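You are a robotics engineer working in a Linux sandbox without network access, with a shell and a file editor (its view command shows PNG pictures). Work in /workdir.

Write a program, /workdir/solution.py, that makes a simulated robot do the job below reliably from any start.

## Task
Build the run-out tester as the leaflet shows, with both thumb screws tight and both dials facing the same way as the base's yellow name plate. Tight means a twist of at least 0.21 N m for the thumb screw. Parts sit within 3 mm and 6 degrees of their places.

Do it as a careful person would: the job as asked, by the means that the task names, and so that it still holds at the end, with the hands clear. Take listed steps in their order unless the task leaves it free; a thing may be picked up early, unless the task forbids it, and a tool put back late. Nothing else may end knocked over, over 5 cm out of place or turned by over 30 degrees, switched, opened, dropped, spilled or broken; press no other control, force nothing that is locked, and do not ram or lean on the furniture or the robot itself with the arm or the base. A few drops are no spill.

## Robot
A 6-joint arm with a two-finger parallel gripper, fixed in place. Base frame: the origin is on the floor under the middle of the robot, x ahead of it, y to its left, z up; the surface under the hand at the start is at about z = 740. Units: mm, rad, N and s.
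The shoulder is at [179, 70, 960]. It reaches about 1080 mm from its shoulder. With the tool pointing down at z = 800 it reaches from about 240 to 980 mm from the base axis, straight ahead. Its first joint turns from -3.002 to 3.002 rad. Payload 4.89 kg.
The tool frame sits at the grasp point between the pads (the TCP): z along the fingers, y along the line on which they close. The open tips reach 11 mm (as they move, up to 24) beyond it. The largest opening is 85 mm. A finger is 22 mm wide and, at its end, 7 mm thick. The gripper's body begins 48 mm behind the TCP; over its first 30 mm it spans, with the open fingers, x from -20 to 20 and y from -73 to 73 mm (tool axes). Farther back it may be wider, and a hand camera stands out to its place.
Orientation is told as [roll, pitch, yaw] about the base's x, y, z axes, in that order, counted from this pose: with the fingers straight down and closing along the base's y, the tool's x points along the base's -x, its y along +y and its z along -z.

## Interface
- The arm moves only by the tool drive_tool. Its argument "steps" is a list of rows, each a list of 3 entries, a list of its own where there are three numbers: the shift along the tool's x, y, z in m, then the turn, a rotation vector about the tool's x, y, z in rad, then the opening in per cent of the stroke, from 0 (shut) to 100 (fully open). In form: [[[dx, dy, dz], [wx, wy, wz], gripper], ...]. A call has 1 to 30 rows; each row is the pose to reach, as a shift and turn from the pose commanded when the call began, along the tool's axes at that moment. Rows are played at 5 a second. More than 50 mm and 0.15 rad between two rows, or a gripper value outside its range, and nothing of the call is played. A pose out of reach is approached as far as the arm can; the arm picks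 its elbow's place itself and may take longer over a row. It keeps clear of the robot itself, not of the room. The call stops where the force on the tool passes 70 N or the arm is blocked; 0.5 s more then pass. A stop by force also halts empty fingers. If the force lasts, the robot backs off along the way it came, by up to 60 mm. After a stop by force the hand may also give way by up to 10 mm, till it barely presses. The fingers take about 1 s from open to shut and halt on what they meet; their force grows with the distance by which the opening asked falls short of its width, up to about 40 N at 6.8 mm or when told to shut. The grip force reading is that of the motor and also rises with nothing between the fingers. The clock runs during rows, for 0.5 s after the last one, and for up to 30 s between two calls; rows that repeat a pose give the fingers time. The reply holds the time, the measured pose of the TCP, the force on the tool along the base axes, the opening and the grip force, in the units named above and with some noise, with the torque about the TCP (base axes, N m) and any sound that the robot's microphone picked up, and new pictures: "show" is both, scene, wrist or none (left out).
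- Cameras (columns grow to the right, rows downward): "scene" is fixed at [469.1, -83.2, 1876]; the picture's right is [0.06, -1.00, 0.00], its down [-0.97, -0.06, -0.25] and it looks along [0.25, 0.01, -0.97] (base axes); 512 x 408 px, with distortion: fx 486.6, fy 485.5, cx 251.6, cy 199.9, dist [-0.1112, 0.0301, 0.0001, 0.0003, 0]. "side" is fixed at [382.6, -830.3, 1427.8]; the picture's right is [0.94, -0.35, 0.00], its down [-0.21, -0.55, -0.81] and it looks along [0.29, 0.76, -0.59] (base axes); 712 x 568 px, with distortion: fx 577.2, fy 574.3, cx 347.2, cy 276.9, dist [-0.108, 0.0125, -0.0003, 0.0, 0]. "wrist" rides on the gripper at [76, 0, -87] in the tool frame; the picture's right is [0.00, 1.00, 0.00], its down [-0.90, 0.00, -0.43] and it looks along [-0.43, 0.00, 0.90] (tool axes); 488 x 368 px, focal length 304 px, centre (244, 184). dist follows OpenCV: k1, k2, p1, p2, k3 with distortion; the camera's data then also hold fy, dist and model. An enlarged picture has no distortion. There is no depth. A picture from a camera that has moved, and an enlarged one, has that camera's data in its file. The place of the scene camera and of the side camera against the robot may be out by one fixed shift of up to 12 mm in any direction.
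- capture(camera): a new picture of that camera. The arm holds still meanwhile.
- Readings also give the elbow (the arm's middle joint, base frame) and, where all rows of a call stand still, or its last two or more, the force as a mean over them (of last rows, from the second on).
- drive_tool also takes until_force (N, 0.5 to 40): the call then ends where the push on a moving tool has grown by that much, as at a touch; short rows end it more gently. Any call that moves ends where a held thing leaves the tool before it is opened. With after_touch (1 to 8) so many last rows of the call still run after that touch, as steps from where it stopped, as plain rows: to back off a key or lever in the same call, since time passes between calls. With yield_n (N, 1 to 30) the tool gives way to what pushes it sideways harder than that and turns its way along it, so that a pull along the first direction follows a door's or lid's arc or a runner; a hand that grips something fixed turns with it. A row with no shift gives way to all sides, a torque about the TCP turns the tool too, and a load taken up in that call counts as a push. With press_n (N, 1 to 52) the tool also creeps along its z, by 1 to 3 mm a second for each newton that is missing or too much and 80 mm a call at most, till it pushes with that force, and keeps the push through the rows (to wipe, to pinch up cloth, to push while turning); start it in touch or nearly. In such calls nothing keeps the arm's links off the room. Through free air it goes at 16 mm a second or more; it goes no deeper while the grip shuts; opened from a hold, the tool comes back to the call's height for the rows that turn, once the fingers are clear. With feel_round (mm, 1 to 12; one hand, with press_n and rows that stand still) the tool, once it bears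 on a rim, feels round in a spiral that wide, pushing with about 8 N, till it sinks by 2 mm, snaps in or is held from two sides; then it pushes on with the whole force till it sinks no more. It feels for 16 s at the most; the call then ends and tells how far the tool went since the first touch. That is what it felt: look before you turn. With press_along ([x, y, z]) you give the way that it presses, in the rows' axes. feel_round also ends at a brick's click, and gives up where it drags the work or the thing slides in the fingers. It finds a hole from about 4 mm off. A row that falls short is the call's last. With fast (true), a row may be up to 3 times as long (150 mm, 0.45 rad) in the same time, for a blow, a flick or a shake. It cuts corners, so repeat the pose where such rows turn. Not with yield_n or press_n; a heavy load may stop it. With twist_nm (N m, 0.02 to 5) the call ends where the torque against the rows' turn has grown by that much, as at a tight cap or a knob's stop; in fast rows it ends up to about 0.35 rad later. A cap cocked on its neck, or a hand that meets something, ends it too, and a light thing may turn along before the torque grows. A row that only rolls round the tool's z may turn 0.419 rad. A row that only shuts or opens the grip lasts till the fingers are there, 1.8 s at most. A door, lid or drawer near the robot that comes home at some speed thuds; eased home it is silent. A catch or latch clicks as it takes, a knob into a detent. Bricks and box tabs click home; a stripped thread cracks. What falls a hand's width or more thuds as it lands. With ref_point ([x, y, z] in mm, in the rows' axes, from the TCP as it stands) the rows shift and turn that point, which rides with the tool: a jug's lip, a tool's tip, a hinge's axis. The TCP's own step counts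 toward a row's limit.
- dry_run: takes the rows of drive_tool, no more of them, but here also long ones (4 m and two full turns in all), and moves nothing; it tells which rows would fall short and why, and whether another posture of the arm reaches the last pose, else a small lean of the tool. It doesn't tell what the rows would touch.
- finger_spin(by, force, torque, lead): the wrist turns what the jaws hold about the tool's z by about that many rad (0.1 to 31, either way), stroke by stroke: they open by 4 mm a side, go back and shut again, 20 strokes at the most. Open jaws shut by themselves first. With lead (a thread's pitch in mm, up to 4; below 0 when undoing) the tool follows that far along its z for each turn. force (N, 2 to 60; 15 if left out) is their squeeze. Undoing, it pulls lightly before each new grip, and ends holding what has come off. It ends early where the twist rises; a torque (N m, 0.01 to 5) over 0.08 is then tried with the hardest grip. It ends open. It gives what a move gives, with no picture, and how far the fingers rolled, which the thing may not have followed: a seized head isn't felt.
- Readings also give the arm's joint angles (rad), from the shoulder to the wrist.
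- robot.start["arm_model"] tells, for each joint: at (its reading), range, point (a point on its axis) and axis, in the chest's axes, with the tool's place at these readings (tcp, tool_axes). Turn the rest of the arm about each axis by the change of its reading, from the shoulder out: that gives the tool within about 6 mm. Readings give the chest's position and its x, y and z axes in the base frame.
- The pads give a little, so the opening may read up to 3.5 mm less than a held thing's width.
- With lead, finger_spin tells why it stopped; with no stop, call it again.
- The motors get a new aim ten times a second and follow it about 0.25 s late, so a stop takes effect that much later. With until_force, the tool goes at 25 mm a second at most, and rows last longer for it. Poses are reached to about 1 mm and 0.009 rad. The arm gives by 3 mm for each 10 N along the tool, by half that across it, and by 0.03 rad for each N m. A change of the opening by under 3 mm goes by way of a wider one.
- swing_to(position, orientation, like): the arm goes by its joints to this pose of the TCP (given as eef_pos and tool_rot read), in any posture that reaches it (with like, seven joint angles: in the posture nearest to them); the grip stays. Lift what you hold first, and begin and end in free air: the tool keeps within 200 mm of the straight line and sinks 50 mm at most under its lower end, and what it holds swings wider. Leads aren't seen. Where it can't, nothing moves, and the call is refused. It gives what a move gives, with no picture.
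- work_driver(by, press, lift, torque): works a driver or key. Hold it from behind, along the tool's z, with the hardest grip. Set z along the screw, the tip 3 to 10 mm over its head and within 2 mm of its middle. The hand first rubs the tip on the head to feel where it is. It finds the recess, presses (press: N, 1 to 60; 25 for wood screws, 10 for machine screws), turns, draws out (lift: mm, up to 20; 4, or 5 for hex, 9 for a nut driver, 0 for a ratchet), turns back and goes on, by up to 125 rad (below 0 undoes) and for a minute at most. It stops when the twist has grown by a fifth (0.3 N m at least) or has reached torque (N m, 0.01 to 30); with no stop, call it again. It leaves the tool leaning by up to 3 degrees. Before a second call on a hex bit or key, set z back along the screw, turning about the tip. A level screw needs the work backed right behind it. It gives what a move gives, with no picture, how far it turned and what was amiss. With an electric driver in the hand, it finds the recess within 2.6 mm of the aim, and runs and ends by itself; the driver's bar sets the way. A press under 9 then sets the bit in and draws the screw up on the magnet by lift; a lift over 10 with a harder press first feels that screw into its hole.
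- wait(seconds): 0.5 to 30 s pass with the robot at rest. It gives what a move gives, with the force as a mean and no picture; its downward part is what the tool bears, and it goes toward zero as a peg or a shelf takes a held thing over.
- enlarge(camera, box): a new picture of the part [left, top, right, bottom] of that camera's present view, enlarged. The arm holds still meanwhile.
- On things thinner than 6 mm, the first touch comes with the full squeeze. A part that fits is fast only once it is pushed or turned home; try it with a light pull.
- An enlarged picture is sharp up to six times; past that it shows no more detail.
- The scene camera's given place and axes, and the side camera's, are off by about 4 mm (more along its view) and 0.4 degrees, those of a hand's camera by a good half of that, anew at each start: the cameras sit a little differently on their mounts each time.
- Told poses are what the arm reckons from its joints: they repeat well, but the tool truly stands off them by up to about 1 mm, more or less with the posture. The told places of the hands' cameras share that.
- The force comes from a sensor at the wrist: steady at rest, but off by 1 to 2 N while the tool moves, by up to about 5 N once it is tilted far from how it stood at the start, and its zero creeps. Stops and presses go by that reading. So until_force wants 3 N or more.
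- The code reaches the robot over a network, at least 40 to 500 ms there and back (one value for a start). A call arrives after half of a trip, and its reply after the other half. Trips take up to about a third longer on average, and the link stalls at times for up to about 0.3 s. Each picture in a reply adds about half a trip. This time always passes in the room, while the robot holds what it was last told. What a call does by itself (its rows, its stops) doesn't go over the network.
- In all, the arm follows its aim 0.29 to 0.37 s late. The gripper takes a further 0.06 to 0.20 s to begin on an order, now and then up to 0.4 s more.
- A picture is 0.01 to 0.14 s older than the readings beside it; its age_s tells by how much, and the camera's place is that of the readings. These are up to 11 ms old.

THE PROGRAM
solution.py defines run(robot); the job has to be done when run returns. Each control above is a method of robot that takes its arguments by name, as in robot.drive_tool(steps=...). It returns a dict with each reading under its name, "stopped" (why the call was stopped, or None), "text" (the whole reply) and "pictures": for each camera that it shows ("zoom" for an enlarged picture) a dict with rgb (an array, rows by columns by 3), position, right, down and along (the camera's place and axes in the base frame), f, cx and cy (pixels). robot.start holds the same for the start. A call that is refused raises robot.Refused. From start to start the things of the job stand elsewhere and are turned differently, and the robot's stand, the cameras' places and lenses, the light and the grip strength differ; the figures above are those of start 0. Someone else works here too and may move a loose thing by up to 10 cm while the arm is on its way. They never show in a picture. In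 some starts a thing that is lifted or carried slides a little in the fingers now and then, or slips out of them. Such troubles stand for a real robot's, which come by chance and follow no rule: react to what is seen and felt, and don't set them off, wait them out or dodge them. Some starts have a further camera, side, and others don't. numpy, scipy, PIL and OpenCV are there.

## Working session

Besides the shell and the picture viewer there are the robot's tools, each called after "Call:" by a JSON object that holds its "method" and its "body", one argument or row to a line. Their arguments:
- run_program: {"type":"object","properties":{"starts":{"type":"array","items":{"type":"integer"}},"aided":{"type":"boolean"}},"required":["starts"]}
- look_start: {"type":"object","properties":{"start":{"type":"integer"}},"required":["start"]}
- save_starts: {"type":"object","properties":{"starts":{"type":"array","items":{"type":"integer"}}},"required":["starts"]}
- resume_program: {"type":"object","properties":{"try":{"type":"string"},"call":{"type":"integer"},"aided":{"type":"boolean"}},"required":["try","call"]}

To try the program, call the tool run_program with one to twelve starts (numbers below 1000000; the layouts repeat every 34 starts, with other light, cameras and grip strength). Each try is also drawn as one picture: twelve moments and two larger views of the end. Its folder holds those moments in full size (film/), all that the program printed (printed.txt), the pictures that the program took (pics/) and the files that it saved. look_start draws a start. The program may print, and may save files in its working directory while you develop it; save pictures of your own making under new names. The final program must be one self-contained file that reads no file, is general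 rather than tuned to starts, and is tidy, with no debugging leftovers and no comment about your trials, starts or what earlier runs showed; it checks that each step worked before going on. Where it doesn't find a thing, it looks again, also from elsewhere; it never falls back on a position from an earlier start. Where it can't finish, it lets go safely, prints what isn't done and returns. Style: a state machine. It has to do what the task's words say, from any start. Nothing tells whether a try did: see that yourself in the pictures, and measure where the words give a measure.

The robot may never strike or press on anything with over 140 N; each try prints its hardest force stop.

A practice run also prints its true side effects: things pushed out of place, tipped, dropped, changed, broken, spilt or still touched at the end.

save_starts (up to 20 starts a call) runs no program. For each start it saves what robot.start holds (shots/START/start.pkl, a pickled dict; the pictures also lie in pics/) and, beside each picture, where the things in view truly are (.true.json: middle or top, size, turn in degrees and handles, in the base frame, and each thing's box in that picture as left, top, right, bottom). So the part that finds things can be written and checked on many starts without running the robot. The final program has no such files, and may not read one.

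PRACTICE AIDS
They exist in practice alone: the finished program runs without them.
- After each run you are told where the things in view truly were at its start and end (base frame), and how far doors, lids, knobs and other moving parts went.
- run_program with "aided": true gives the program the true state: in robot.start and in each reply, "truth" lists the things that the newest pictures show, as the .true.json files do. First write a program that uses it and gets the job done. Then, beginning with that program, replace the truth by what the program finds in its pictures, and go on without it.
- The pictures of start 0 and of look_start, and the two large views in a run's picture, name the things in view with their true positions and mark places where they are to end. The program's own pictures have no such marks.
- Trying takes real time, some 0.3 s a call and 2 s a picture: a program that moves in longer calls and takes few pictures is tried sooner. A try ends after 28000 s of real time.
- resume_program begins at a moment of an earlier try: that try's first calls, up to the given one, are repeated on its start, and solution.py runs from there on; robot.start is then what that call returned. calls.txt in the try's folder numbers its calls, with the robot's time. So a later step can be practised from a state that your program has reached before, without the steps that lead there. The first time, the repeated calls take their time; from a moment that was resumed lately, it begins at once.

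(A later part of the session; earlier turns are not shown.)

View /tmp/a.png

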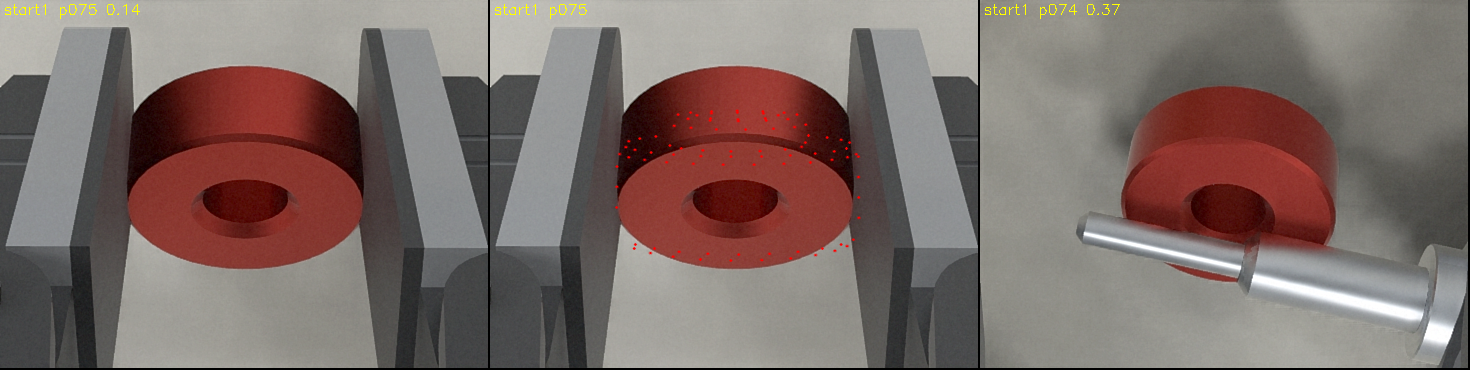

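Call:
{"method": "run_program", "body": {
  "starts": [18,9,1,15,16,5,13],
  "aided": true
}}

```text
start 18: the program ran to its end; ended at 1577 s after 502 calls; force stops 0; side effects: none; picture: runs/016_start18/film.png
truly, at the start (base frame, mm): tester base middle [597.0, 6.0, 753.0], turned 146.0 degrees; steel dowel middle [750.0, 346.0, 756.0], turned 129.0 degrees; steel dowel middle [658.0, 241.0, 756.0], turned 178.0 degrees; steel dowel middle [784.0, 296.0, 756.0], turned -131.0 degrees; steel dowel middle [851.0, 72.0, 756.0], turned 128.0 degrees; brass end stop middle [937.0, 37.0, 748.0], turned 10.0 degrees; vee block middle [978.0, 349.0, 757.0], turned 22.0 degrees; vee block middle [565.0, 183.0, 757.0], turned 64.0 degrees; test bar middle [792.0, -26.0, 746.0], turned 97.0 degrees; bridge pillar middle [745.0, -206.0, 776.0], turned 63.0 degrees; bridge pillar middle [979.0, -335.0, 776.0], turned -32.0 degrees; tester bridge middle [911.0, -80.0, 746.0], turned -87.0 degrees; clamp collar middle [793.0, -446.0, 746.0], turned -17.0 degrees; clamp collar middle [719.0, -570.0, 746.0], turned 29.0 degrees; brass stem bush middle [611.0, -363.0, 750.0], turned 48.0 degrees; brass stem bush middle [513.0, -418.0, 750.0], turned -54.0 degrees
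truly, at the end (base frame, mm): tester base middle [597.0, 6.0, 753.0], turned 146.0 degrees; steel dowel middle [531.0, 27.0, 769.0], turned 93.0 degrees; steel dowel middle [641.0, -47.0, 769.0], turned 151.0 degrees; steel dowel middle [553.0, 60.0, 769.0], turned -135.0 degrees; steel dowel middle [663.0, -13.0, 769.0], turned 121.0 degrees; brass end stop middle [678.0, -48.0, 782.0], turned -10.0 degrees; vee block middle [543.0, 44.0, 784.0], turned -34.0 degrees; vee block middle [652.0, -30.0, 784.0], turned 146.0 degrees; test bar middle [596.0, 8.0, 799.0], turned 146.0 degrees; bridge pillar middle [707.0, -67.0, 797.0], turned 78.0 degrees; bridge pillar middle [487.0, 79.0, 797.0], turned -21.0 degrees; tester bridge middle [597.0, 6.0, 833.0], turned -34.0 degrees; clamp collar middle [707.0, -67.0, 841.0], turned -47.0 degrees; clamp collar middle [488.0, 79.0, 841.0], turned 42.0 degrees; brass stem bush middle [629.0, -15.0, 838.0], turned 85.0 degrees; brass stem bush middle [567.0, 27.0, 838.0], turned -8.0 degrees
end stop: the fingers met something
The run-out tester is built.

start 9: the program ran to its end; ended at 4438 s after 1144 calls; force stops 3, the hardest at 70 N; side effects: rg screw on the floor; picture: runs/016_start9/film.png
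truly, at the start (base frame, mm): tester base middle [463.0, -21.0, 753.0], turned -157.0 degrees; steel dowel middle [797.0, 289.0, 756.0], turned 39.0 degrees; steel dowel middle [756.0, 363.0, 756.0], turned -169.0 degrees; steel dowel middle [574.0, 371.0, 756.0], turned -168.0 degrees; steel dowel middle [756.0, -29.0, 768.0], turned -50.0 degrees; brass end stop middle [741.0, 19.0, 769.0], turned -61.0 degrees; vee block middle [489.0, 269.0, 757.0], turned 122.0 degrees; vee block middle [829.0, 229.0, 757.0], turned 134.0 degrees; test bar middle [699.0, -35.0, 760.0], turned -90.0 degrees; bridge pillar middle [589.0, -357.0, 776.0], turned -138.0 degrees; bridge pillar middle [484.0, -454.0, 776.0], turned 86.0 degrees; tester bridge middle [767.0, -23.0, 746.0], turned -91.0 degrees; clamp collar middle [826.0, -339.0, 746.0], turned -33.0 degrees; clamp collar middle [527.0, -268.0, 746.0], turned 126.0 degrees; brass stem bush middle [804.0, -281.0, 750.0], turned 29.0 degrees; brass stem bush middle [920.0, -293.0, 750.0], turned 58.0 degrees
truly, at the end (base frame, mm): tester base middle [463.0, -21.0, 753.0], turned -157.0 degrees; steel dowel middle [516.0, 23.0, 769.0], turned 8.0 degrees; steel dowel middle [394.0, -28.0, 769.0], turned 144.0 degrees; steel dowel middle [532.0, -13.0, 769.0], turned 153.0 degrees; steel dowel middle [410.0, -65.0, 769.0], turned -67.0 degrees; brass end stop middle [553.0, 17.0, 782.0], turned -28.0 degrees; vee block middle [524.0, 5.0, 784.0], turned 23.0 degrees; vee block middle [402.0, -47.0, 784.0], turned -157.0 degrees; test bar middle [462.0, -21.0, 799.0], turned 23.0 degrees; bridge pillar middle [585.0, 30.0, 797.0], turned -95.0 degrees; bridge pillar middle [342.0, -73.0, 798.0], turned 105.0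 degrees; tester bridge middle [464.0, -22.0, 833.0], turned 23.0 degrees; clamp collar middle [343.0, -74.0, 842.0], turned 20.0 degrees; clamp collar middle [586.0, 30.0, 841.0], turned -171.0 degrees; brass stem bush middle [804.0, -281.0, 750.0], turned 29.0 degrees; brass stem bush middle [920.0, -293.0, 750.0], turned 58.0 degrees
vee block: the grip failed
thumb screw: it does not sit right
thumb screw: it is not where it was
thumb screw: it is not where it was
thumb screw: the dial is in the way
thumb screw: it slipped out
thumb screw: it is not where it was
thumb screw: the dial is in the way
thumb screw: it is not where it was
thumb screw: its pose is not clear
thumb screw: the dial is in the way
thumb screw: it slipped out
thumb screw: its pose is not clear
thumb screw: the dial is in the way
thumb screw: the dial is in the way
thumb screw: it was not found
Stopped, as it was not found. Not done: thumb screw, orange pin, bush, bush, dial, dial.

start 1: the program ran to its end; ended at 1506 s after 483 calls; force stops 0; side effects: none; picture: runs/016_start1/film.png
truly, at the start (base frame, mm): tester base middle [748.0, -85.0, 753.0], turned -90.0 degrees; steel dowel middle [750.0, 117.0, 756.0], turned -82.0 degrees; steel dowel middle [757.0, 253.0, 756.0], turned -78.0 degrees; steel dowel middle [947.0, 235.0, 756.0], turned 14.0 degrees; steel dowel middle [615.0, 151.0, 756.0], turned 152.0 degrees; brass end stop middle [752.0, 302.0, 769.0], turned 144.0 degrees; vee block middle [501.0, 156.0, 757.0], turned -129.0 degrees; vee block middle [897.0, 384.0, 757.0], turned -8.0 degrees; test bar middle [678.0, -381.0, 746.0], turned -177.0 degrees; bridge pillar middle [623.0, -111.0, 776.0], turned -138.0 degrees; bridge pillar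 middle [574.0, -297.0, 776.0], turned -48.0 degrees; tester bridge middle [915.0, -99.0, 746.0], turned -91.0 degrees; clamp collar middle [849.0, -192.0, 746.0], turned 58.0 degrees; clamp collar middle [977.0, -452.0, 746.0], turned -12.0 degrees; brass stem bush middle [695.0, -455.0, 750.0], turned -112.0 degrees; brass stem bush middle [812.0, -632.0, 750.0], turned -55.0 degrees
truly, at the end (base frame, mm): tester base middle [748.0, -85.0, 753.0], turned -90.0 degrees; steel dowel middle [768.0, -19.0, 769.0], turned -92.0 degrees; steel dowel middle [768.0, -151.0, 769.0], turned -159.0 degrees; steel dowel middle [728.0, -151.0, 769.0], turned 6.0 degrees; steel dowel middle [728.0, -19.0, 769.0], turned 140.0 degrees; brass end stop middle [748.0, 12.0, 782.0], turned 45.0 degrees; vee block middle [749.0, -19.0, 784.0], turned -90.0 degrees; vee block middle [748.0, -151.0, 784.0], turned -90.0 degrees; test bar middle [748.0, -89.0, 799.0], turned 90.0 degrees; bridge pillar middle [748.0, 47.0, 797.0], turned -169.0 degrees; bridge pillar middle [748.0, -217.0, 797.0], turned -45.0 degrees; tester bridge middle [748.0, -85.0, 833.0], turned -90.0 degrees; clamp collar middle [747.0, 47.0, 841.0], turned 16.0 degrees; clamp collar middle [748.0, -217.0, 841.0], turned 77.0 degrees; brass stem bush middle [748.0, -47.0, 838.0], turned -124.0 degrees; brass stem bush middle [748.0, -124.0, 838.0], turned -93.0 degrees
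vee block: it has moved
bridge: the dial is in the way
The run-out tester is built.

start 15: the program ran to its end; ended at 1429 s after 480 calls; force stops 0; side effects: none; picture: runs/016_start15/film.png
truly, at the start (base frame, mm): tester base middle [652.0, 10.0, 753.0], turned -110.0 degrees; steel dowel middle [997.0, 273.0, 756.0], turned -118.0 degrees; steel dowel middle [682.0, 370.0, 756.0], turned -1.0 degrees; steel dowel middle [912.0, 433.0, 756.0], turned -19.0 degrees; steel dowel middle [806.0, 327.0, 756.0], turned 178.0 degrees; brass end stop middle [788.0, 425.0, 769.0], turned -149.0 degrees; vee block middle [821.0, 495.0, 757.0], turned 138.0 degrees; vee block middle [666.0, 283.0, 757.0], turned -33.0 degrees; test bar middle [927.0, 32.0, 757.0], turned 117.0 degrees; bridge pillar middle [1040.0, -308.0, 776.0], turned -171.0 degrees; bridge pillar middle [572.0, -371.0, 776.0], turned 70.0 degrees; tester bridge middle [950.0, 51.0, 746.0], turned -88.0 degrees; clamp collar middle [618.0, -279.0, 746.0], turned 56.0 degrees; clamp collar middle [858.0, -205.0, 746.0], turned -83.0 degrees; brass stem bush middle [798.0, -170.0, 750.0], turned -122.0 degrees; brass stem bush middle [783.0, -515.0, 750.0], turned 89.0 degrees
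truly, at the end (base frame, mm): tester base middle [652.0, 10.0, 753.0], turned -110.0 degrees; steel dowel middle [648.0, -59.0, 769.0], turned -148.0 degrees; steel dowel middle [656.0, 79.0, 769.0], turned -31.0 degrees; steel dowel middle [610.0, -45.0, 769.0], turned -59.0 degrees; steel dowel middle [693.0, 65.0, 769.0], turned 158.0 degrees; brass end stop middle [686.0, 101.0, 782.0], turned -100.0 degrees; vee block middle [629.0, -52.0, 784.0], turned 70.0 degrees; vee block middle [674.0, 72.0, 784.0], turned -110.0 degrees; test bar middle [651.0, 8.0, 799.0], turned -110.0 degrees; bridge pillar middle [605.0, -114.0, 797.0], turned 180.0 degrees; bridge pillar middle [697.0, 134.0, 797.0], turned 148.0 degrees; tester bridge middle [652.0, 10.0, 833.0], turned 70.0 degrees; clamp collar middle [606.0, -114.0, 841.0], turned -6.0 degrees; clamp collar middle [698.0, 134.0, 841.0], turned 6.0 degrees; brass stem bush middle [666.0, 46.0, 838.0], turned -73.0 degrees; brass stem bush middle [639.0, -25.0, 838.0], turned 159.0 degrees
The run-out tester is built.

start 16: the program ran to its end; ended at 1994 s after 662 calls; force stops 0; side effects: none; picture: runs/016_start16/film.png
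truly, at the start (base frame, mm): tester base middle [645.0, -84.0, 753.0], turned 2.0 degrees; steel dowel middle [926.0, 339.0, 756.0], turned -113.0 degrees; steel dowel middle [981.0, 203.0, 756.0], turned -114.0 degrees; steel dowel middle [810.0, 94.0, 756.0], turned 165.0 degrees; steel dowel middle [656.0, 148.0, 756.0], turned -39.0 degrees; brass end stop middle [925.0, 13.0, 781.0], turned 141.0 degrees; vee block middle [679.0, 238.0, 757.0], turned 78.0 degrees; vee block middle [711.0, 166.0, 757.0], turned 162.0 degrees; test bar middle [878.0, -92.0, 746.0], turned 85.0 degrees; bridge pillar middle [1069.0, -349.0, 776.0], turned -90.0 degrees; bridge pillar middle [693.0, -477.0, 776.0], turned -129.0 degrees; tester bridge middle [925.0, -74.0, 746.0], turned -89.0 degrees; clamp collar middle [752.0, -529.0, 746.0], turned -178.0 degrees; clamp collar middle [880.0, -579.0, 746.0], turned -145.0 degrees; brass stem bush middle [996.0, -462.0, 750.0], turned 95.0 degrees; brass stem bush middle [801.0, -466.0, 750.0], turned -63.0 degrees
truly, at the end (base frame, mm): tester base middle [645.0, -84.0, 753.0], turned 2.0 degrees; steel dowel middle [712.0, -102.0, 769.0], turned -125.0 degrees; steel dowel middle [711.0, -63.0, 769.0], turned -94.0 degrees; steel dowel middle [579.0, -106.0, 769.0], turned 136.0 degrees; steel dowel middle [579.0, -66.0, 769.0], turned -58.0 degrees; brass end stop middle [548.0, -87.0, 782.0], turned 151.0 degrees; vee block middle [712.0, -83.0, 784.0], turned 1.0 degrees; vee block middle [579.0, -86.0, 784.0], turned 2.0 degrees; test bar middle [649.0, -84.0, 799.0], turned -179.0 degrees; bridge pillar middle [513.0, -88.0, 797.0], turned 48.0 degrees; bridge pillar middle [777.0, -81.0, 797.0], turned -97.0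 degrees; tester bridge middle [645.0, -84.0, 833.0], turned 2.0 degrees; clamp collar middle [513.0, -88.0, 841.0], turned -134.0 degrees; clamp collar middle [777.0, -80.0, 841.0], turned -143.0 degrees; brass stem bush middle [682.0, -83.0, 838.0], turned -94.0 degrees; brass stem bush middle [607.0, -86.0, 838.0], turned -41.0 degrees
test bar: the fingers met something
test bar: the fingers met something
test bar: the fingers met something
test bar: the fingers met something
test bar: the fingers met something
test bar: the fingers met something
test bar: the fingers met something
test bar: it has to be pushed clear
test bar: the fingers met something
pillar: it slipped out
pillar: it slipped out
thumb screw: it slipped out
thumb screw: it has to be pushed clear
The run-out tester is built.

start 5: the program ran to its end; ended at 1587 s after 522 calls; force stops 0; side effects: none; picture: runs/016_start5/film.png
truly, at the start (base frame, mm): tester base middle [703.0, -118.0, 753.0], turned -88.0 degrees; steel dowel middle [902.0, 124.0, 756.0], turned 32.0 degrees; steel dowel middle [780.0, 302.0, 756.0], turned -95.0 degrees; steel dowel middle [615.0, -60.0, 756.0], turned -75.0 degrees; steel dowel middle [634.0, 134.0, 756.0], turned -158.0 degrees; brass end stop middle [923.0, 203.0, 769.0], turned 19.0 degrees; vee block middle [459.0, 10.0, 757.0], turned -72.0 degrees; vee block middle [713.0, 290.0, 757.0], turned -170.0 degrees; test bar middle [831.0, -188.0, 746.0], turned -81.0 degrees; bridge pillar middle [569.0, -413.0, 776.0], turned -102.0 degrees; bridge pillar middle [740.0, -344.0, 776.0], turned -103.0 degrees; tester bridge middle [870.0, -149.0, 746.0], turned -89.0 degrees; clamp collar middle [658.0, -325.0, 747.0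], turned -98.0 degrees; clamp collar middle [677.0, -574.0, 746.0], turned -129.0 degrees; brass stem bush middle [624.0, -540.0, 750.0], turned -71.0 degrees; brass stem bush middle [715.0, -454.0, 750.0], turned -89.0 degrees
truly, at the end (base frame, mm): tester base middle [703.0, -118.0, 753.0], turned -88.0 degrees; steel dowel middle [725.0, -183.0, 769.0], turned 5.0 degrees; steel dowel middle [684.0, -185.0, 769.0], turned -133.0 degrees; steel dowel middle [720.0, -51.0, 769.0], turned -75.0 degrees; steel dowel middle [680.0, -53.0, 769.0], turned -176.0 degrees; brass end stop middle [700.0, -21.0, 782.0], turned -71.0 degrees; vee block middle [700.0, -53.0, 784.0], turned -88.0 degrees; vee block middle [705.0, -184.0, 784.0], turned 92.0 degrees; test bar middle [703.0, -119.0, 799.0], turned 92.0 degrees; bridge pillar middle [699.0, 14.0, 797.0], turned -93.0 degrees; bridge pillar middle [707.0, -250.0, 797.0], turned -103.0 degrees; tester bridge middle [702.0, -118.0, 833.0], turned -88.0 degrees; clamp collar middle [707.0, -251.0, 841.0], turned -113.0 degrees; clamp collar middle [698.0, 14.0, 841.0], turned -165.0 degrees; brass stem bush middle [704.0, -157.0, 838.0], turned -65.0 degrees; brass stem bush middle [701.0, -80.0, 838.0], turned -94.0 degrees
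test bar: the bridge is in the way
collar: the dial is in the way
The run-out tester is built.

start 13: the program ran to its end; ended at 1516 s after 490 calls; force stops 0; side effects: none; picture: runs/016_start13/film.png
truly, at the start (base frame, mm): tester base middle [537.0, -3.0, 753.0], turned 141.0 degrees; steel dowel middle [855.0, 272.0, 756.0], turned 126.0 degrees; steel dowel middle [830.0, -38.0, 746.0], turned -91.0 degrees; steel dowel middle [650.0, 250.0, 756.0], turned 98.0 degrees; steel dowel middle [838.0, 379.0, 756.0], turned -138.0 degrees; brass end stop middle [574.0, 166.0, 769.0], turned 146.0 degrees; vee block middle [896.0, 383.0, 757.0], turned 105.0 degrees; vee block middle [591.0, 275.0, 757.0], turned -52.0 degrees; test bar middle [796.0, 64.0, 753.0], turned -165.0 degrees; bridge pillar middle [681.0, -368.0, 776.0], turned 140.0 degrees; bridge pillar middle [476.0, -346.0, 776.0], turned 164.0 degrees; tester bridge middle [861.0, -53.0, 746.0], turned -96.0 degrees; clamp collar middle [704.0, -423.0, 746.0], turned 32.0 degrees; clamp collar middle [593.0, -178.0, 746.0], turned 87.0 degrees; brass stem bush middle [761.0, -536.0, 750.0], turned 32.0 degrees; brass stem bush middle [674.0, -257.0, 750.0], turned 148.0 degrees
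truly, at the end (base frame, mm): tester base middle [537.0, -3.0, 753.0], turned 141.0 degrees; steel dowel middle [473.0, 22.0, 769.0], turned 107.0 degrees; steel dowel middle [498.0, 53.0, 769.0], turned -117.0 degrees; steel dowel middle [576.0, -60.0, 769.0], turned 70.0 degrees; steel dowel middle [601.0, -29.0, 769.0], turned -171.0 degrees; brass end stop middle [613.0, -64.0, 782.0], turned 108.0 degrees; vee block middle [486.0, 37.0, 784.0], turned 141.0 degrees; vee block middle [589.0, -45.0, 784.0], turned -39.0 degrees; test bar middle [536.0, -2.0, 799.0], turned 141.0 degrees; bridge pillar middle [434.0, 78.0, 797.0], turned 177.0 degrees; bridge pillar middle [639.0, -86.0, 797.0], turned -160.0 degrees; tester bridge middle [537.0, -4.0, 833.0], turned -39.0 degrees; clamp collar middle [433.0, 79.0, 841.0], turned 37.0 degrees; clamp collar middle [640.0, -86.0, 841.0], turned 77.0 degrees; brass stem bush middle [507.0, 19.0, 838.0], turned 62.0 degrees; brass stem bush middle [567.0, -28.0, 838.0], turned 164.0 degrees
The run-out tester is built.
```

```bash
cd /workdir; python3 dev/brief.py 016_start9 | cut -c1-600
```

```text
##### 016_start9
survey 0:dowel  #0 r0 c0.62 SEA
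look 0:dowel dowel #38 r217 f0.70 l0.75 l0.75 cost1.65 t0 p0.48(-0.2,-0.1) c0.60 hand0.66(0.2,0.1,-0.1;0.3) a0.66(-0.2,0.3) INS z815.1 F(0.8,-0.1,-0.1) z796.0 F(0.0,-0.1,0.1) z795.8 F(-3.6,0.7,15.7) chk0.64 z770.5
look 1:dowel dowel #57 r270 f0.73 l0.70 l0.71 cost1.65 t0 p0.59(-0.4,0.2) c0.64 hand0.70(0.1,0.2,-0.2;-0.1) a0.53(0.1,0.3) INS z814.9 F(0.7,-0.1,0.1) z795.8 F(-0.1,-1.0,0.2) z795.5 F(-3.5,0.1,15.8) chk0.65 z769.9
look 2:dowel dowel #76 r318 f0.77 l0.74 l0.77 two0.75 cost1.65 t0 p0.74(-0.2,0.5) c0.59 hand0.66(0.1,0.1,-0.1;-0.1) a0.58(-0.0,0.3) INS z815.0 F(0.9,0.0,-0.5) z795.5 F(0.6,-0.4,1.3) z795.4 F(-1.6,0.7,12.4) chk0.69 z770.0
look 3:dowel dowel #97 r368 f0.76 l0.74 l0.74 cost1.65 t0 p0.49(-0.2,0.0) c0.57 hand0.66(0.2,0.1,-0.1;0.2) a0.50(-0.0,-0.2) INS z815.8 F(0.4,0.5,-1.0) z796.0 F(0.9,-0.3,1.4) z795.9 F(-2.4,1.2,15.6) chk0.67 z769.5
look 4:vee block vee block #116 r417 f0.62 l0.64 l0.64 cost0.03 t0 p0.69(-0.4,-0.1) !!the grip failed
look 4:vee block vee block #125 r433 f0.62 l0.01 l0.58 cost0.03 t0 p0.71(0.1,0.2) c0.63 hand0.70(-0.0,0.3,0.4;0.1) a0.71(0.2,0.2) INS z825.6 F(0.4,-1.0,-3.3) z802.2 F(1.2,-1.1,-3.2) z802.2 F(-3.2,0.7,11.8) chk0.70 z782.5
look 5:vee block vee block #144 r474 f0.50 l0.62 l0.62 cost0.59 t0 p0.73(0.1,0.2) c0.57 hand0.71(-0.3,0.3,0.3;-0.3) a0.57(0.1,0.2) INS z825.8 F(0.0,-0.3,-3.1) z802.7 F(0.0,-0.9,-3.4) z802.2 F(0.1,0.4,9.5) chk0.77 z783.2
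look 6:end stop end stop #163 r518 f0.81 l0.74 l0.74 two0.71 cost0.03 t0 p0.72(0.4,0.2) c0.58 hand0.65(0.1,0.3,0.2;0.1) a0.37(-0.5,0.2) INS z836.7 F(0.1,0.1,-1.2) z817.9 F(-0.1,-0.2,-0.3) z817.9 F(-2.6,0.3,12.6) chk0.60 z782.9
look 7:test bar test bar #184 r566 f0.79 l0.70 l0.70 two0.60 cost0.33 t0 p0.68(0.3,0.6) c0.44 hand0.73(0.0,0.3,0.4;-0.6) a0.52(0.2,0.1) INS z838.7 F(0.7,-0.4,-1.9) z814.5 F(0.9,-0.6,0.0) z814.4 F(-2.1,0.2,13.8) z815.2 F(-2.0,-1.8,-1.1) chk0.70 z790.8
look 8:pillar pillar #209 r657 f0.78 l0.71 l0.71 cost0.00 t0 p0.68(0.6,0.2) c0.60 hand0.65(-0.2,0.3,0.0;0.3) a0.51(-0.1,0.1) INS z841.2 F(0.8,-0.8,-0.8) z830.1 F(1.2,0.0,0.5) z830.1 F(-2.7,0.7,15.2) chk0.67 z798.2
look 9:pillar pillar #228 r708 f0.79 l0.72 l0.72 cost0.00 t0 p0.68(0.4,0.2) c0.66 hand0.68(-0.2,0.2,0.0;0.4) a0.50(0.2,0.3) INS z841.8 F(0.6,0.3,-1.2) z831.1 F(0.1,-0.3,0.0) z831.1 F(-0.5,1.7,14.7) chk0.65 z798.1
look 10:bridge bridge #247 r761 f0.75 l0.73 l0.73 two0.70 cost0.16 t0 p0.66(0.5,-0.4) c0.55 hand0.59(0.1,0.3,0.1;-0.2) a0.50(-0.1,0.2) INS z866.7 F(0.9,-0.4,-3.0) z854.0 F(-0.2,0.0,-2.8) z854.0 F(-3.7,0.5,13.0) chk0.61 z833.0
look 11:collar collar #268 r832 f0.85 l0.76 l0.76 cost2.51 t0 p0.77(-0.0,-0.1) c0.61 hand0.69(-0.5,0.3,-1.1;-0.8) a0.65(0.3,0.6) INS z871.3 F(0.6,-0.3,-0.8) z862.9 F(0.4,0.1,0.9) z862.8 F(-3.3,0.4,14.4) chk0.72 z842.0
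look 12:collar collar #287 r892 f0.77 l0.54 l0.55 cost2.55 t0 p0.74(-0.1,0.4) c0.64 hand0.78(-0.2,0.3,-0.1;-0.3) a0.64(-0.3,-1.0) INS z871.2 F(0.8,0.1,-1.1) z863.5 F(0.6,0.5,-0.3) z863.2 F(-2.9,0.2,14.8) chk0.78 z841.7
look 13:thumb screw thumb screw #306 r951 f0.62 l0.46 l0.46 two0.52 cost1.61 t46 p0.40(0.2,0.4) c0.25 hand0.59(-0.2,0.5,0.7;-0.7) a0.63(-0.6,-1.7) INS z973.3 F(1.2,0.5,-0.6) z961.5 F(0.5,0.1,-1.0) z902.6 F(0.6,0.5,-0.4) z881.4 F(1.7,0.1,0.7) z881.2 F(-0.2,0.9,13.5) chk0.60 z817.1 TIG t0.53 {['fingers rolled: 18.326', 'strokes: 7']} {['fingers rolled: 15.882', 'strokes: 6']} {the twist at the wrist rose to the torque asked for ['fingers rolled: 3.927', 'strokes: 4', 'stopped: the twist at the wrist rose to the torque asked for']}
look 14:thumb screw thumb screw #338 r1558 f0.69 l0.60 l0.60 cost6.31 t24 p0.60(0.1,-0.1) {["out of reach, approached as far as the arm can: row 5 (row 5: the arm would meet the robot's body; short by 10.0 mm and 0.122 rad)"]} {["out of reach, approached as far as the arm can: row 2 (row 2: the arm would meet the robot's body; short by 11.0 mm and 0.035 rad)"]} c0.45 hand0.72(-0.4,-0.6,1.6;-1.3) a0.67(1.5,0.5) INS z940.5 F(2.4,-1.6,-0.8) z929.9 F(2.8,-2.2,0.2) z874.2 F(1.8,-0.4,0.8) z856.5 F(1.6,0.6,-0.7) z851.1 F(0.8,3.8,10.2) {['heard: thud, thud']} chk0.15 z814.1 chk0.12 z829.1 !!it does no
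look 14:thumb screw thumb screw #366 r1702 l0.20 !!it is not where it was
survey 14:thumb screw  #368 r1706 SEA
look 14:thumb screw thumb screw #427 r2032 l0.15 !!it is not where it was
survey 14:thumb screw  #429 r2041 SEA
sweep 14:thumb screw  #497 r2418 {stopped in row 20: the force on the tool passed its limit at 70 N (the readings are from after the stop); the commanded pose is now the measured one}
sweep 14:thumb screw  #568 r2785 !!the dial is in the way
look 14:thumb screw dial aside #568 r2785 f0.73 l0.63 l0.63 cost1.69 t0 ASIDE p0.69(0.0,0.2) {stopped in row 10: the held thing left the tool; the commanded pose is now the measured one} !!it slipped out
survey 14:thumb screw  aside #576 r2799 SEA
look 14:thumb screw thumb screw #637 r3119 l0.12 !!it is not where it was
survey 14:thumb screw  #639 r3131 SEA
look 14:thumb screw thumb screw #700 r3445 l0.30 !!the dial is in the way
look 14:thumb screw dial aside #702 r3461 f0.68 l0.62 l0.61 two0.56 cost4.38 t22 ASIDE p0.61(-0.0,-0.4) hand0.69(0.1,0.3,-0.1;0.5) PUT
look 14:thumb screw thumb screw #719 r3506 l0.27 !!it is not where it was
survey 14:thumb screw  #721 r3511 SEA
look 14:thumb screw thumb screw #773 r3738 f0.27 l0.06 l0.11 two0.09 !!its pose is not clear
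survey 14:thumb screw  #777 r3764 SEA
sweep 14:thumb screw  #838 r4145 {stopped in row 21: the force on the tool passed its limit at 70 N (the readings are from after the stop); the commanded pose is now the measured one}
sweep 14:thumb screw  #901 r4499 !!the dial is in the way
look 14:thumb screw dial aside #901 r4499 l0.55 l0.56 cost4.92 t47 ASIDE p0.66(-0.5,0.3) {stopped in row 6: the held thing left the tool; the commanded pose is now the measured one} !!it slipped out
survey 14:thumb screw  aside #912 r4526 SEA
look 14:thumb screw thumb screw #980 r5071 f0.28 l0.07 l0.08 two0.05 !!its pose is not clear
survey 14:thumb screw  #984 r5110 SEA
sweep 14:thumb screw  #1049 r5589 {stopped in row 20: the force on the tool passed its limit at 70 N (the readings are from after the stop); the commanded pose is now the measured one}
sweep 14:thumb screw  #1108 r5941 !!the dial is in the way
look 14:thumb screw dial aside #1108 r5941 f0.67 l0.56 l0.57 cost1.90 t0 ASIDE p0.65(0.1,0.5) hand0.59(0.2,0.3,-0.1;0.1) PUT SEA
sweep 14:thumb screw  #1126 r5979 !!the dial is in the way
look 14:thumb screw dial aside #1126 r5980 f0.68 l0.59 l0.59 cost1.76 t0 ASIDE p0.60(-0.1,-0.1) hand0.56(0.2,0.3,-0.2;0.3) PUT SEA
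sweep 14:thumb screw  #1143 r6008 !!it was not found
give_u 14:thumb screw  #1143 r6008
finish 14:thumb screw  #1143 r6009
```

View /workdir/runs/016_start9/film.png

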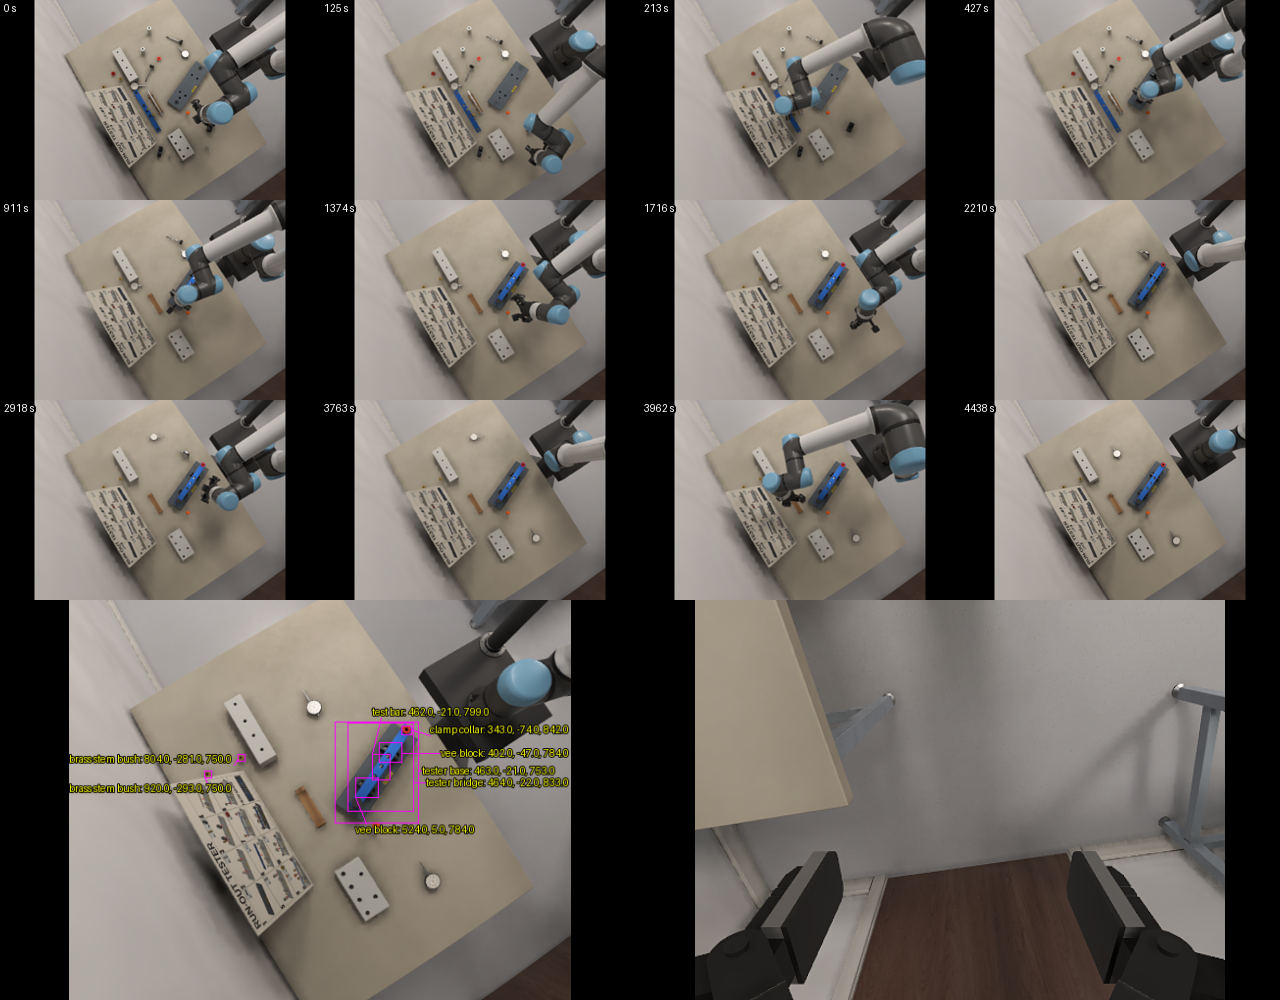

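```bash
cd /workdir; awk '/== look 14:thumb screw thumb screw  call 338/,/== survey/' runs/016_start9/log.txt | grep -v "fit nb" | cut -c1-330; grep -n "70 N" -B3 runs/016_start9/log.txt | cut -c1-250
```

```text
== look 14:thumb screw thumb screw  call 338 real 1558
   #339 drive 15  t955 [398.4, -342.9, 875.5] F [-0.2, 0.0, 0.2] w 84.80  
   photo p089 #340 f 510
   find thumb screw 0.69 [ 372.25 -325.6   750.18] z [-0.55  0.83  0.1 ] next []
   fit look thumb screw score 0.60 n 391 moved [-0.87  0.38  0.  ] rot [0.   0.   0.97] at [ 372.25 -325.61  750.18]
   fit look thumb screw score 0.60 n 391 moved [ 0. -0. -0.] rot [ 0.  0. -0.] at [ 372.25 -325.61  750.18]
== plan 14:thumb screw thumb screw  call 340 real 1563
   move cost 6.31 w 29.60 open 45.60 take 0.59 tilt 24 G [  0.87   0.    -0.5  -20.13   0.   110.19] 
== pick 14:thumb screw thumb screw  call 340 real 1563
   #341 drive 25  t962 [359.5, -306.2, 863.6] F [0.9, -0.1, -0.3] w 46.10  
   #342 drive 16  t966 [343.5, -282.2, 831.4] F [2.2, -0.1, 0.5] w 46.10  
   photo p090 #343 f 513
   fit pick thumb screw score 0.60 n 365 moved [ 0.06 -0.15 -0.02] rot [0.   0.   0.03] at [ 372.31 -325.75  750.16]
   #344 drive 1  t967 [343.5, -282.4, 810.7] F [1.4, 0.1, 0.2] w 46.10  
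   #345 drive 10 {'until_force': 6} t970 [343.8, -282.6, 776.2] F [2.0, 0.4, -0.4] w 46.10  
   #346 drive 1  t972 [343.8, -282.5, 776.3] F [1.9, 0.6, -0.2] w 30.10  
   #347 drive 10  t974 [343.9, -282.5, 830.8] F [1.5, -0.4, -1.4] w 30.10  
== carry 14:thumb screw thumb screw  call 347 real 1580
   #348 drive 26  t982 [290.4, -84.3, 940.9] F [-1.1, 1.2, -1.6] w 29.40  
   #349 drive 22  t984 [292.3, -54.8, 952.8] F [-0.4, 1.2, -0.7] w 29.40  ["out of reach, approached as far as the arm can: row 5 (row 5: the arm would meet the robot's body; short by 10.0 mm and 0.122 rad)"]
   #350 drive 9  t985 [294.9, -62.8, 950.6] F [-0.2, 1.7, -0.5] w 29.40  ["out of reach, approached as far as the arm can: row 2 (row 2: the arm would meet the robot's body; short by 11.0 mm and 0.035 rad)"]
   photo p091 #351 f 304
   fit carry tester base score 0.45 n 321 moved [-1.1  -1.18 -0.  ] rot [-0.   -0.   -0.39] at [462.62 -21.27 753.5 ]
== aim 14:thumb screw thumb screw  call 351 real 1594
   #352 drive 13 {'until_force': 8} t989 [316.8, -56.9, 940.5] F [2.8, -0.8, -0.8] w 29.40  
   photo p092 #353 f 378
   fit measure_in_hand thumb screw score 0.72 n 354 moved [-0.42 -0.55  1.56] rot [ 0.46 -1.31 -0.86] at [36.24 -0.55 46.39]
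   fit aim collar score 0.67 n 169 moved [ 1.51  0.52 -0.  ] rot [ 0.  0. -0.] at [342.22 -72.16 841.5 ]
== insert 14:thumb screw thumb screw  call 353 real 1600
   #354 drive 6 {'until_force': 8} t991 [338.6, -60.1, 940.5] F [2.4, -1.6, -0.8] w 29.40  
   #355 drive 10 {'until_force': 5} t994 [335.7, -57.5, 929.9] F [2.8, -2.2, 0.2] w 29.40  
   #356 drive 30 {'until_force': 8} t1001 [321.0, -44.2, 874.2] F [1.8, -0.4, 0.8] w 29.40  
   #357 drive 15 {'until_force': 8} t1004 [316.2, -39.7, 856.5] F [1.6, 0.6, -0.7] w 29.40 stopped in row 12: TOUCH 
   #358 drive 7 {'press_n': 15} t1006 [314.8, -36.4, 851.1] F [0.8, 3.8, 10.2] w 29.40  
   #359 drive 2  t1007 [313.4, -38.0, 852.0] F [2.5, 0.1, -0.2] w 29.40  
   #360 drive 1  t1008 [313.2, -37.9, 852.3] F [0.4, -0.1, 1.5] w 39.70  
   #361 drive 10  t1011 [313.7, -38.6, 907.5] F [2.5, -0.3, 0.2] w 39.70  ['heard: thud, thud']
== check 14:thumb screw thumb screw  call 361 real 1691
   photo p093 #362 f 426
   fit check thumb screw score 0.15 n 181 moved [-0.02  0.01 -3.18] rot [ 0.06 -0.02  0.  ] at [342.24 -72.14 814.07]
   fit check thumb screw score 0.09 n 183 moved [-0.01  0.01 -3.77] rot [-0.  0.  0.] at [342.25 -72.13 817.48]
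   fit check thumb screw score 0.10 n 187 moved [-0.03  0.01  2.01] rot [ 0.01 -0.01  0.  ] at [342.23 -72.14 827.26]
   fit check thumb screw score 0.11 n 167 moved [ 0.02 -0.    0.21] rot [ 0.    0.07 -0.  ] at [342.27 -72.15 830.46]
   #363 drive 21  t1017 [329.4, -101.1, 961.7] F [-1.0, 1.6, -0.7] w 85.10  
   photo p094 #364 f 1119
   #365 drive 14  t1021 [367.2, -16.5, 951.3] F [1.0, -0.8, 0.2] w 85.10  
   photo p095 #366 f 777
   fit check thumb screw score 0.11 n 271 moved [-1.01  0.11  0.03] rot [-0.02 -0.04 -0.  ] at [341.25 -72.04 817.28]
   fit check thumb screw score 0.11 n 274 moved [-1.02  0.32 -1.02] rot [-0.02 -0.06 -0.  ] at [341.24 -71.83 820.23]
   fit check thumb screw score 0.11 n 279 moved [-1.    0.43 -2.29] rot [-0.03 -0.06 -0.  ] at [341.25 -71.71 822.96]
   fit check thumb screw score 0.12 n 289 moved [-0.18  0.98 -1.13] rot [-0.09 -0.08 -0.  ] at [342.08 -71.16 829.12]
!! setback it does not sit right
== look 14:thumb screw thumb screw  call 366 real 1702
   #367 drive 12  t1025 [338.9, -103.4, 942.7] F [-0.6, 0.5, 0.0] w 85.10  
   photo p096 #368 f 765
   fit look thumb screw score 0.20 n 117 moved [-2.13 -1.83  0.  ] rot [ 0. -0.  0.] at [339.12 -73.87 817.28]
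!! setback it is not where it was
== survey 14:thumb screw None  call 368 real 1706
1195-   fit nb bush score 0.00 n 0 moved [0. 0. 0.] rot [0. 0. 0.] at [ 920.01 -293.44  750.  ]
1196-   stock  MISSING thumb screw
1197-   stock  MISSING thumb screw
1198:   #566 drive 30  t1913 [1018.4, -48.0, 1076.2] F [-6.8, -1.0, -0.2] w 85.10 stopped in row 20: the force on the tool passed its limit at 70 N (the readings are from after the stop); the commanded pose is now the measured one 
--
1921-   fit nb bush score 0.00 n 0 moved [0. 0. 0.] rot [0. 0. 0.] at [ 919.94 -293.45  750.  ]
1922-   stock  MISSING thumb screw
1923-   stock  MISSING thumb screw
1924:   #899 drive 30  t3336 [1019.4, -32.3, 1078.3] F [-5.1, 2.3, 1.2] w 85.10 stopped in row 21: the force on the tool passed its limit at 70 N (the readings are from after the stop); the commanded pose is now the measured one 
--
2401-   fit nb bush score 0.00 n 0 moved [0. 0. 0.] rot [0. 0. 0.] at [ 920.01 -293.28  750.  ]
2402-   stock  MISSING thumb screw
2403-   stock  MISSING thumb screw
2404:   #1106 drive 30  t4342 [1018.5, -44.9, 1075.5] F [-6.9, 1.9, -0.4] w 85.10 stopped in row 20: the force on the tool passed its limit at 70 N (the readings are from after the stop); the commanded pose is now the measured one 
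```

```bash
cd /workdir; python3 dev/brief.py 016_start16 | cut -c1-420 | sed -n 9,60p
```

```text
look 6:end stop end stop #149 r477 f0.77 l0.74 l0.74 two0.62 cost0.01 t0 p0.76(-0.1,-0.0) c0.59 hand0.73(0.2,-0.0,0.6;-0.1) a0.54(0.1,0.3) INS z837.3 F(-0.1,-0.1,-0.7) z819.0 F(0.0,-0.1,0.9) z819.0 F(-3.3,1.6,16.0) chk0.80 z782.7
look 7:test bar test bar #170 r522 f0.71 l0.67 l0.68 two0.66 cost11.45 t7 ASIDE p0.68(-0.2,0.4) !!the fingers met something
look 7:test bar test bar #180 r574 f0.73 l0.50 l0.61 two0.66 cost14.58 t7 ASIDE p0.71(0.1,0.2) !!the fingers met something
look 7:test bar test bar #189 r627 f0.74 l0.61 l0.62 two0.67 cost17.34 t45 ASIDE p0.68(0.0,0.6) !!the fingers met something
look 7:test bar test bar #198 r681 f0.70 l0.49 l0.66 two0.69 cost17.89 t0 ASIDE p0.68(0.1,0.1) !!the fingers met something
look 7:test bar test bar #207 r735 f0.72 l0.49 l0.60 two0.65 cost20.64 t45 ASIDE p0.73(-0.4,0.3) !!the fingers met something
look 7:test bar test bar #216 r776 f0.71 l0.47 l0.66 two0.68 cost21.13 t0 ASIDE p0.68(0.1,-0.3) !!the fingers met something
look 7:test bar test bar #225 r813 f0.73 l0.49 l0.60 two0.61 cost23.72 t45 ASIDE p0.71(-0.4,0.4) !!the fingers met something
look 7:test bar test bar #234 r853 f0.69 l0.48 l0.66 two0.70
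nudge 7:test bar test bar #238 r874 !!it has to be pushed clear
look 7:test bar test bar #244 r899 f0.79 l0.62 l0.62 cost5.10 t0 p0.67(-0.9,-0.1) !!the fingers met something
look 7:test bar test bar #252 r945 f0.76 l0.59 l0.59 cost5.37 t0 p0.64(-1.2,-0.0) c0.51 hand0.66(-0.0,-0.2,1.3;-3.4) a0.47(0.1,-0.0) INS z844.4 F(-0.2,-0.6,-2.1) z819.5 F(-0.3,-0.1,-0.4) z819.4 F(-3.8,1.0,15.8) z819.3 F(0.9,-0.8,-1.5) chk0.69 z790.6
look 8:pillar pillar #275 r1075 f0.77 l0.66 l0.66 cost9.73 t53 ASIDE p0.69(0.2,0.5) {stopped in row 10: the held thing left the tool; the commanded pose is now the measured one} !!it slipped out
survey 8:pillar  #284 r1095 SEA
look 8:pillar pillar #302 r1126 f0.77 l0.67 l0.66 cost6.85 t52 ASIDE p0.61(0.0,0.1) {stopped in row 19: the held thing left the tool; the commanded pose is now the measured one ['heard: thud']} !!it slipped out
survey 8:pillar  #312 r1167 SEA
look 8:pillar pillar #330 r1200 f0.71 l0.67 l0.67 cost3.52 t45 p0.70(-0.2,-0.3) c0.46 hand0.74(0.8,0.0,1.2;-2.3) a0.46(-1.0,0.3) INS z815.8 F(-0.2,-2.0,-2.0) z805.5 F(-0.4,-1.7,-1.4) z805.3 F(-2.4,-1.1,15.0) chk0.83 z798.1
look 9:pillar pillar #349 r1277 f0.77 l0.71 l0.71 cost0.00 t0 p0.72(0.5,-0.4) c0.61 hand0.59(0.2,-0.1,0.4;0.7) a0.49(0.3,-0.0) INS z842.1 F(0.5,-0.7,-0.8) z830.3 F(0.6,-0.4,0.0) z830.2 F(-2.8,0.3,14.0) chk0.60 z798.3
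look 10:bridge bridge #368 r1334 f0.71 l0.74 l0.74 cost0.17 t0 p0.67(0.2,-0.3) c0.57 hand0.61(0.4,-0.0,0.3;-0.4) a0.52(0.0,-0.0) INS z866.4 F(0.3,-0.6,-2.6) z854.1 F(0.1,-0.8,-3.0) z854.0 F(-3.0,0.4,10.5) chk0.60 z832.9
look 11:collar collar #387 r1406 f0.89 l0.77 l0.74 cost2.51 t0 p0.79(0.1,-0.1) c0.60 hand0.70(0.1,-0.1,0.2;-0.5) a0.63(-0.6,-0.3) INS z872.3 F(0.2,-0.3,-0.4) z863.7 F(0.0,-0.5,0.1) z863.3 F(-0.2,1.7,14.9) chk0.76 z841.9
look 12:collar collar #406 r1474 f0.87 l0.72 l0.73 cost5.01 t37 p0.82(0.6,0.0) c0.60 hand0.76(-0.2,-0.1,-0.1;0.1) a0.72(1.4,-0.7) INS z874.8 F(0.8,-1.0,1.2) z866.4 F(0.8,-0.9,2.2) z866.2 F(-0.1,-0.3,15.0) chk0.78 z840.9
look 13:thumb screw thumb screw #425 r1556 f0.69 l0.62 l0.62 cost1.71 t46 p0.56(0.4,0.4) c0.59 hand0.68(-2.6,-0.1,2.4;-3.8) a0.64(1.6,0.7) INS z973.2 F(1.0,-1.5,-0.1) z961.2 F(1.2,-1.4,-0.3) z902.9 F(1.5,-1.5,0.1) z881.7 F(1.5,-1.9,0.6) z881.6 F(-0.4,1.4,13.8) chk0.59 z816.7 TIG t0.60 {['fingers rolled: 18.5', 'strokes: 7']} {['fingers rolled: 15.708', 'strokes: 6']} {the twist at the wrist rose to the torque asked f
look 14:thumb screw thumb screw #455 r2081 f0.63 l0.43 l0.43 two0.49 cost5.57 t20 ASIDE p0.62(-0.2,-0.0) {stopped in row 10: the held thing left the tool; the commanded pose is now the measured one} !!it slipped out
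survey 14:thumb screw  #465 r2099 SEA
look 14:thumb screw thumb screw #483 r2132 f0.66 l0.53 l0.53 two0.54
nudge 14:thumb screw thumb screw #487 r2152 !!it has to be pushed clear
look 14:thumb screw thumb screw #492 r2177 f0.66 l0.33 l0.59 cost5.98 t20 ASIDE p0.62(-0.3,-0.6) hand0.56(-0.1,0.1,-0.5;0.4) PUT
look 14:thumb screw thumb screw #508 r2206 f0.62 l0.60 l0.60 cost1.52 t46 p0.56(0.0,-0.2) c0.00 hand0.64(-0.4,0.1,0.6;-0.6) a0.62(-0.2,-0.3) INS z973.3 F(0.8,-1.9,-0.3) z961.5 F(1.1,-1.9,0.4) z902.3 F(0.9,-1.6,0.2) z882.0 F(1.0,-1.9,1.0) z881.8 F(-0.1,-1.7,13.9) chk0.61 z817.7 TIG t0.55 {['fingers rolled: 18.326', 'strokes: 7']} {['fingers rolled: 15.708', 'strokes: 6']} {the twist at the wrist rose to the torque ask
look 15:orange pin orange pin #536 r2712 f0.73 l0.75 l0.75 cost0.75 t7 p0.71(0.3,-0.1) c0.60 hand0.70(0.2,-0.1,-0.5;0.6) a0.57(-0.6,1.0) INS z907.1 F(-0.1,-0.7,-1.3) z870.0 F(-0.1,-0.7,0.3) z869.8 F(-3.5,0.5,15.4) chk0.81 z834.5
look 16:bush bush #555 r2774 f0.83 l0.70 l0.69 cost3.80 t0 p0.76(0.2,-0.8) c0.55 hand0.69(0.3,-0.0,-0.5;0.3) a0.60(-1.8,-0.5) INS z880.1 F(-0.2,-0.9,-0.6) z865.1 F(0.0,-1.0,-0.1) z863.9 F(-3.1,0.4,15.0) chk0.74 z838.4
look 17:bush bush #574 r2850 f0.86 l0.73 l0.74 cost6.58 t37 ASIDE p0.65(0.2,0.0) hand0.78(0.3,-0.1,-0.3;0.9) PUT
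look 17:bush bush #591 r2881 f0.79 l0.70 l0.70 cost3.75 t0 p0.68(0.2,-0.1) c0.54 hand0.70(0.0,-0.1,-1.2;0.3) a0.65(1.8,0.4) INS z880.4 F(-0.5,-0.5,-0.6) z864.9 F(-0.4,-0.6,0.1) z863.9 F(-4.3,0.9,14.9) chk0.73 z837.9
look 18:dial dial #610 r2936 f0.68 l0.59 l0.58 cost3.67 t52 p0.64(-0.2,-0.3) c0.00 hand0.69(0.7,-0.1,-0.1;0.4) a0.63(1.8,0.9) INS z932.7 F(-0.6,0.2,0.3) z920.6 F(-0.7,-0.2,0.5) z885.9 F(-0.8,-0.2,2.3) z885.8 F(-2.8,1.7,13.3) chk0.68 z857.5
look 19:dial dial #633 r2998 f0.80 l0.75 l0.75 cost4.70 t37 p0.77(-0.2,-0.4) c0.00 hand0.67(0.2,0.0,-0.6;0.1) a0.68(-0.4,1.4) INS z934.2 F(-0.4,-0.4,1.4) z922.1 F(-0.8,-0.5,1.5) z887.7 F(-0.7,-0.6,2.4) z887.6 F(-1.9,1.0,13.3) chk0.68 z857.0
inspec 19:dial dial #656 r3067 chk0.66 z857.0
finish 18:dial dial #660 r3072
```

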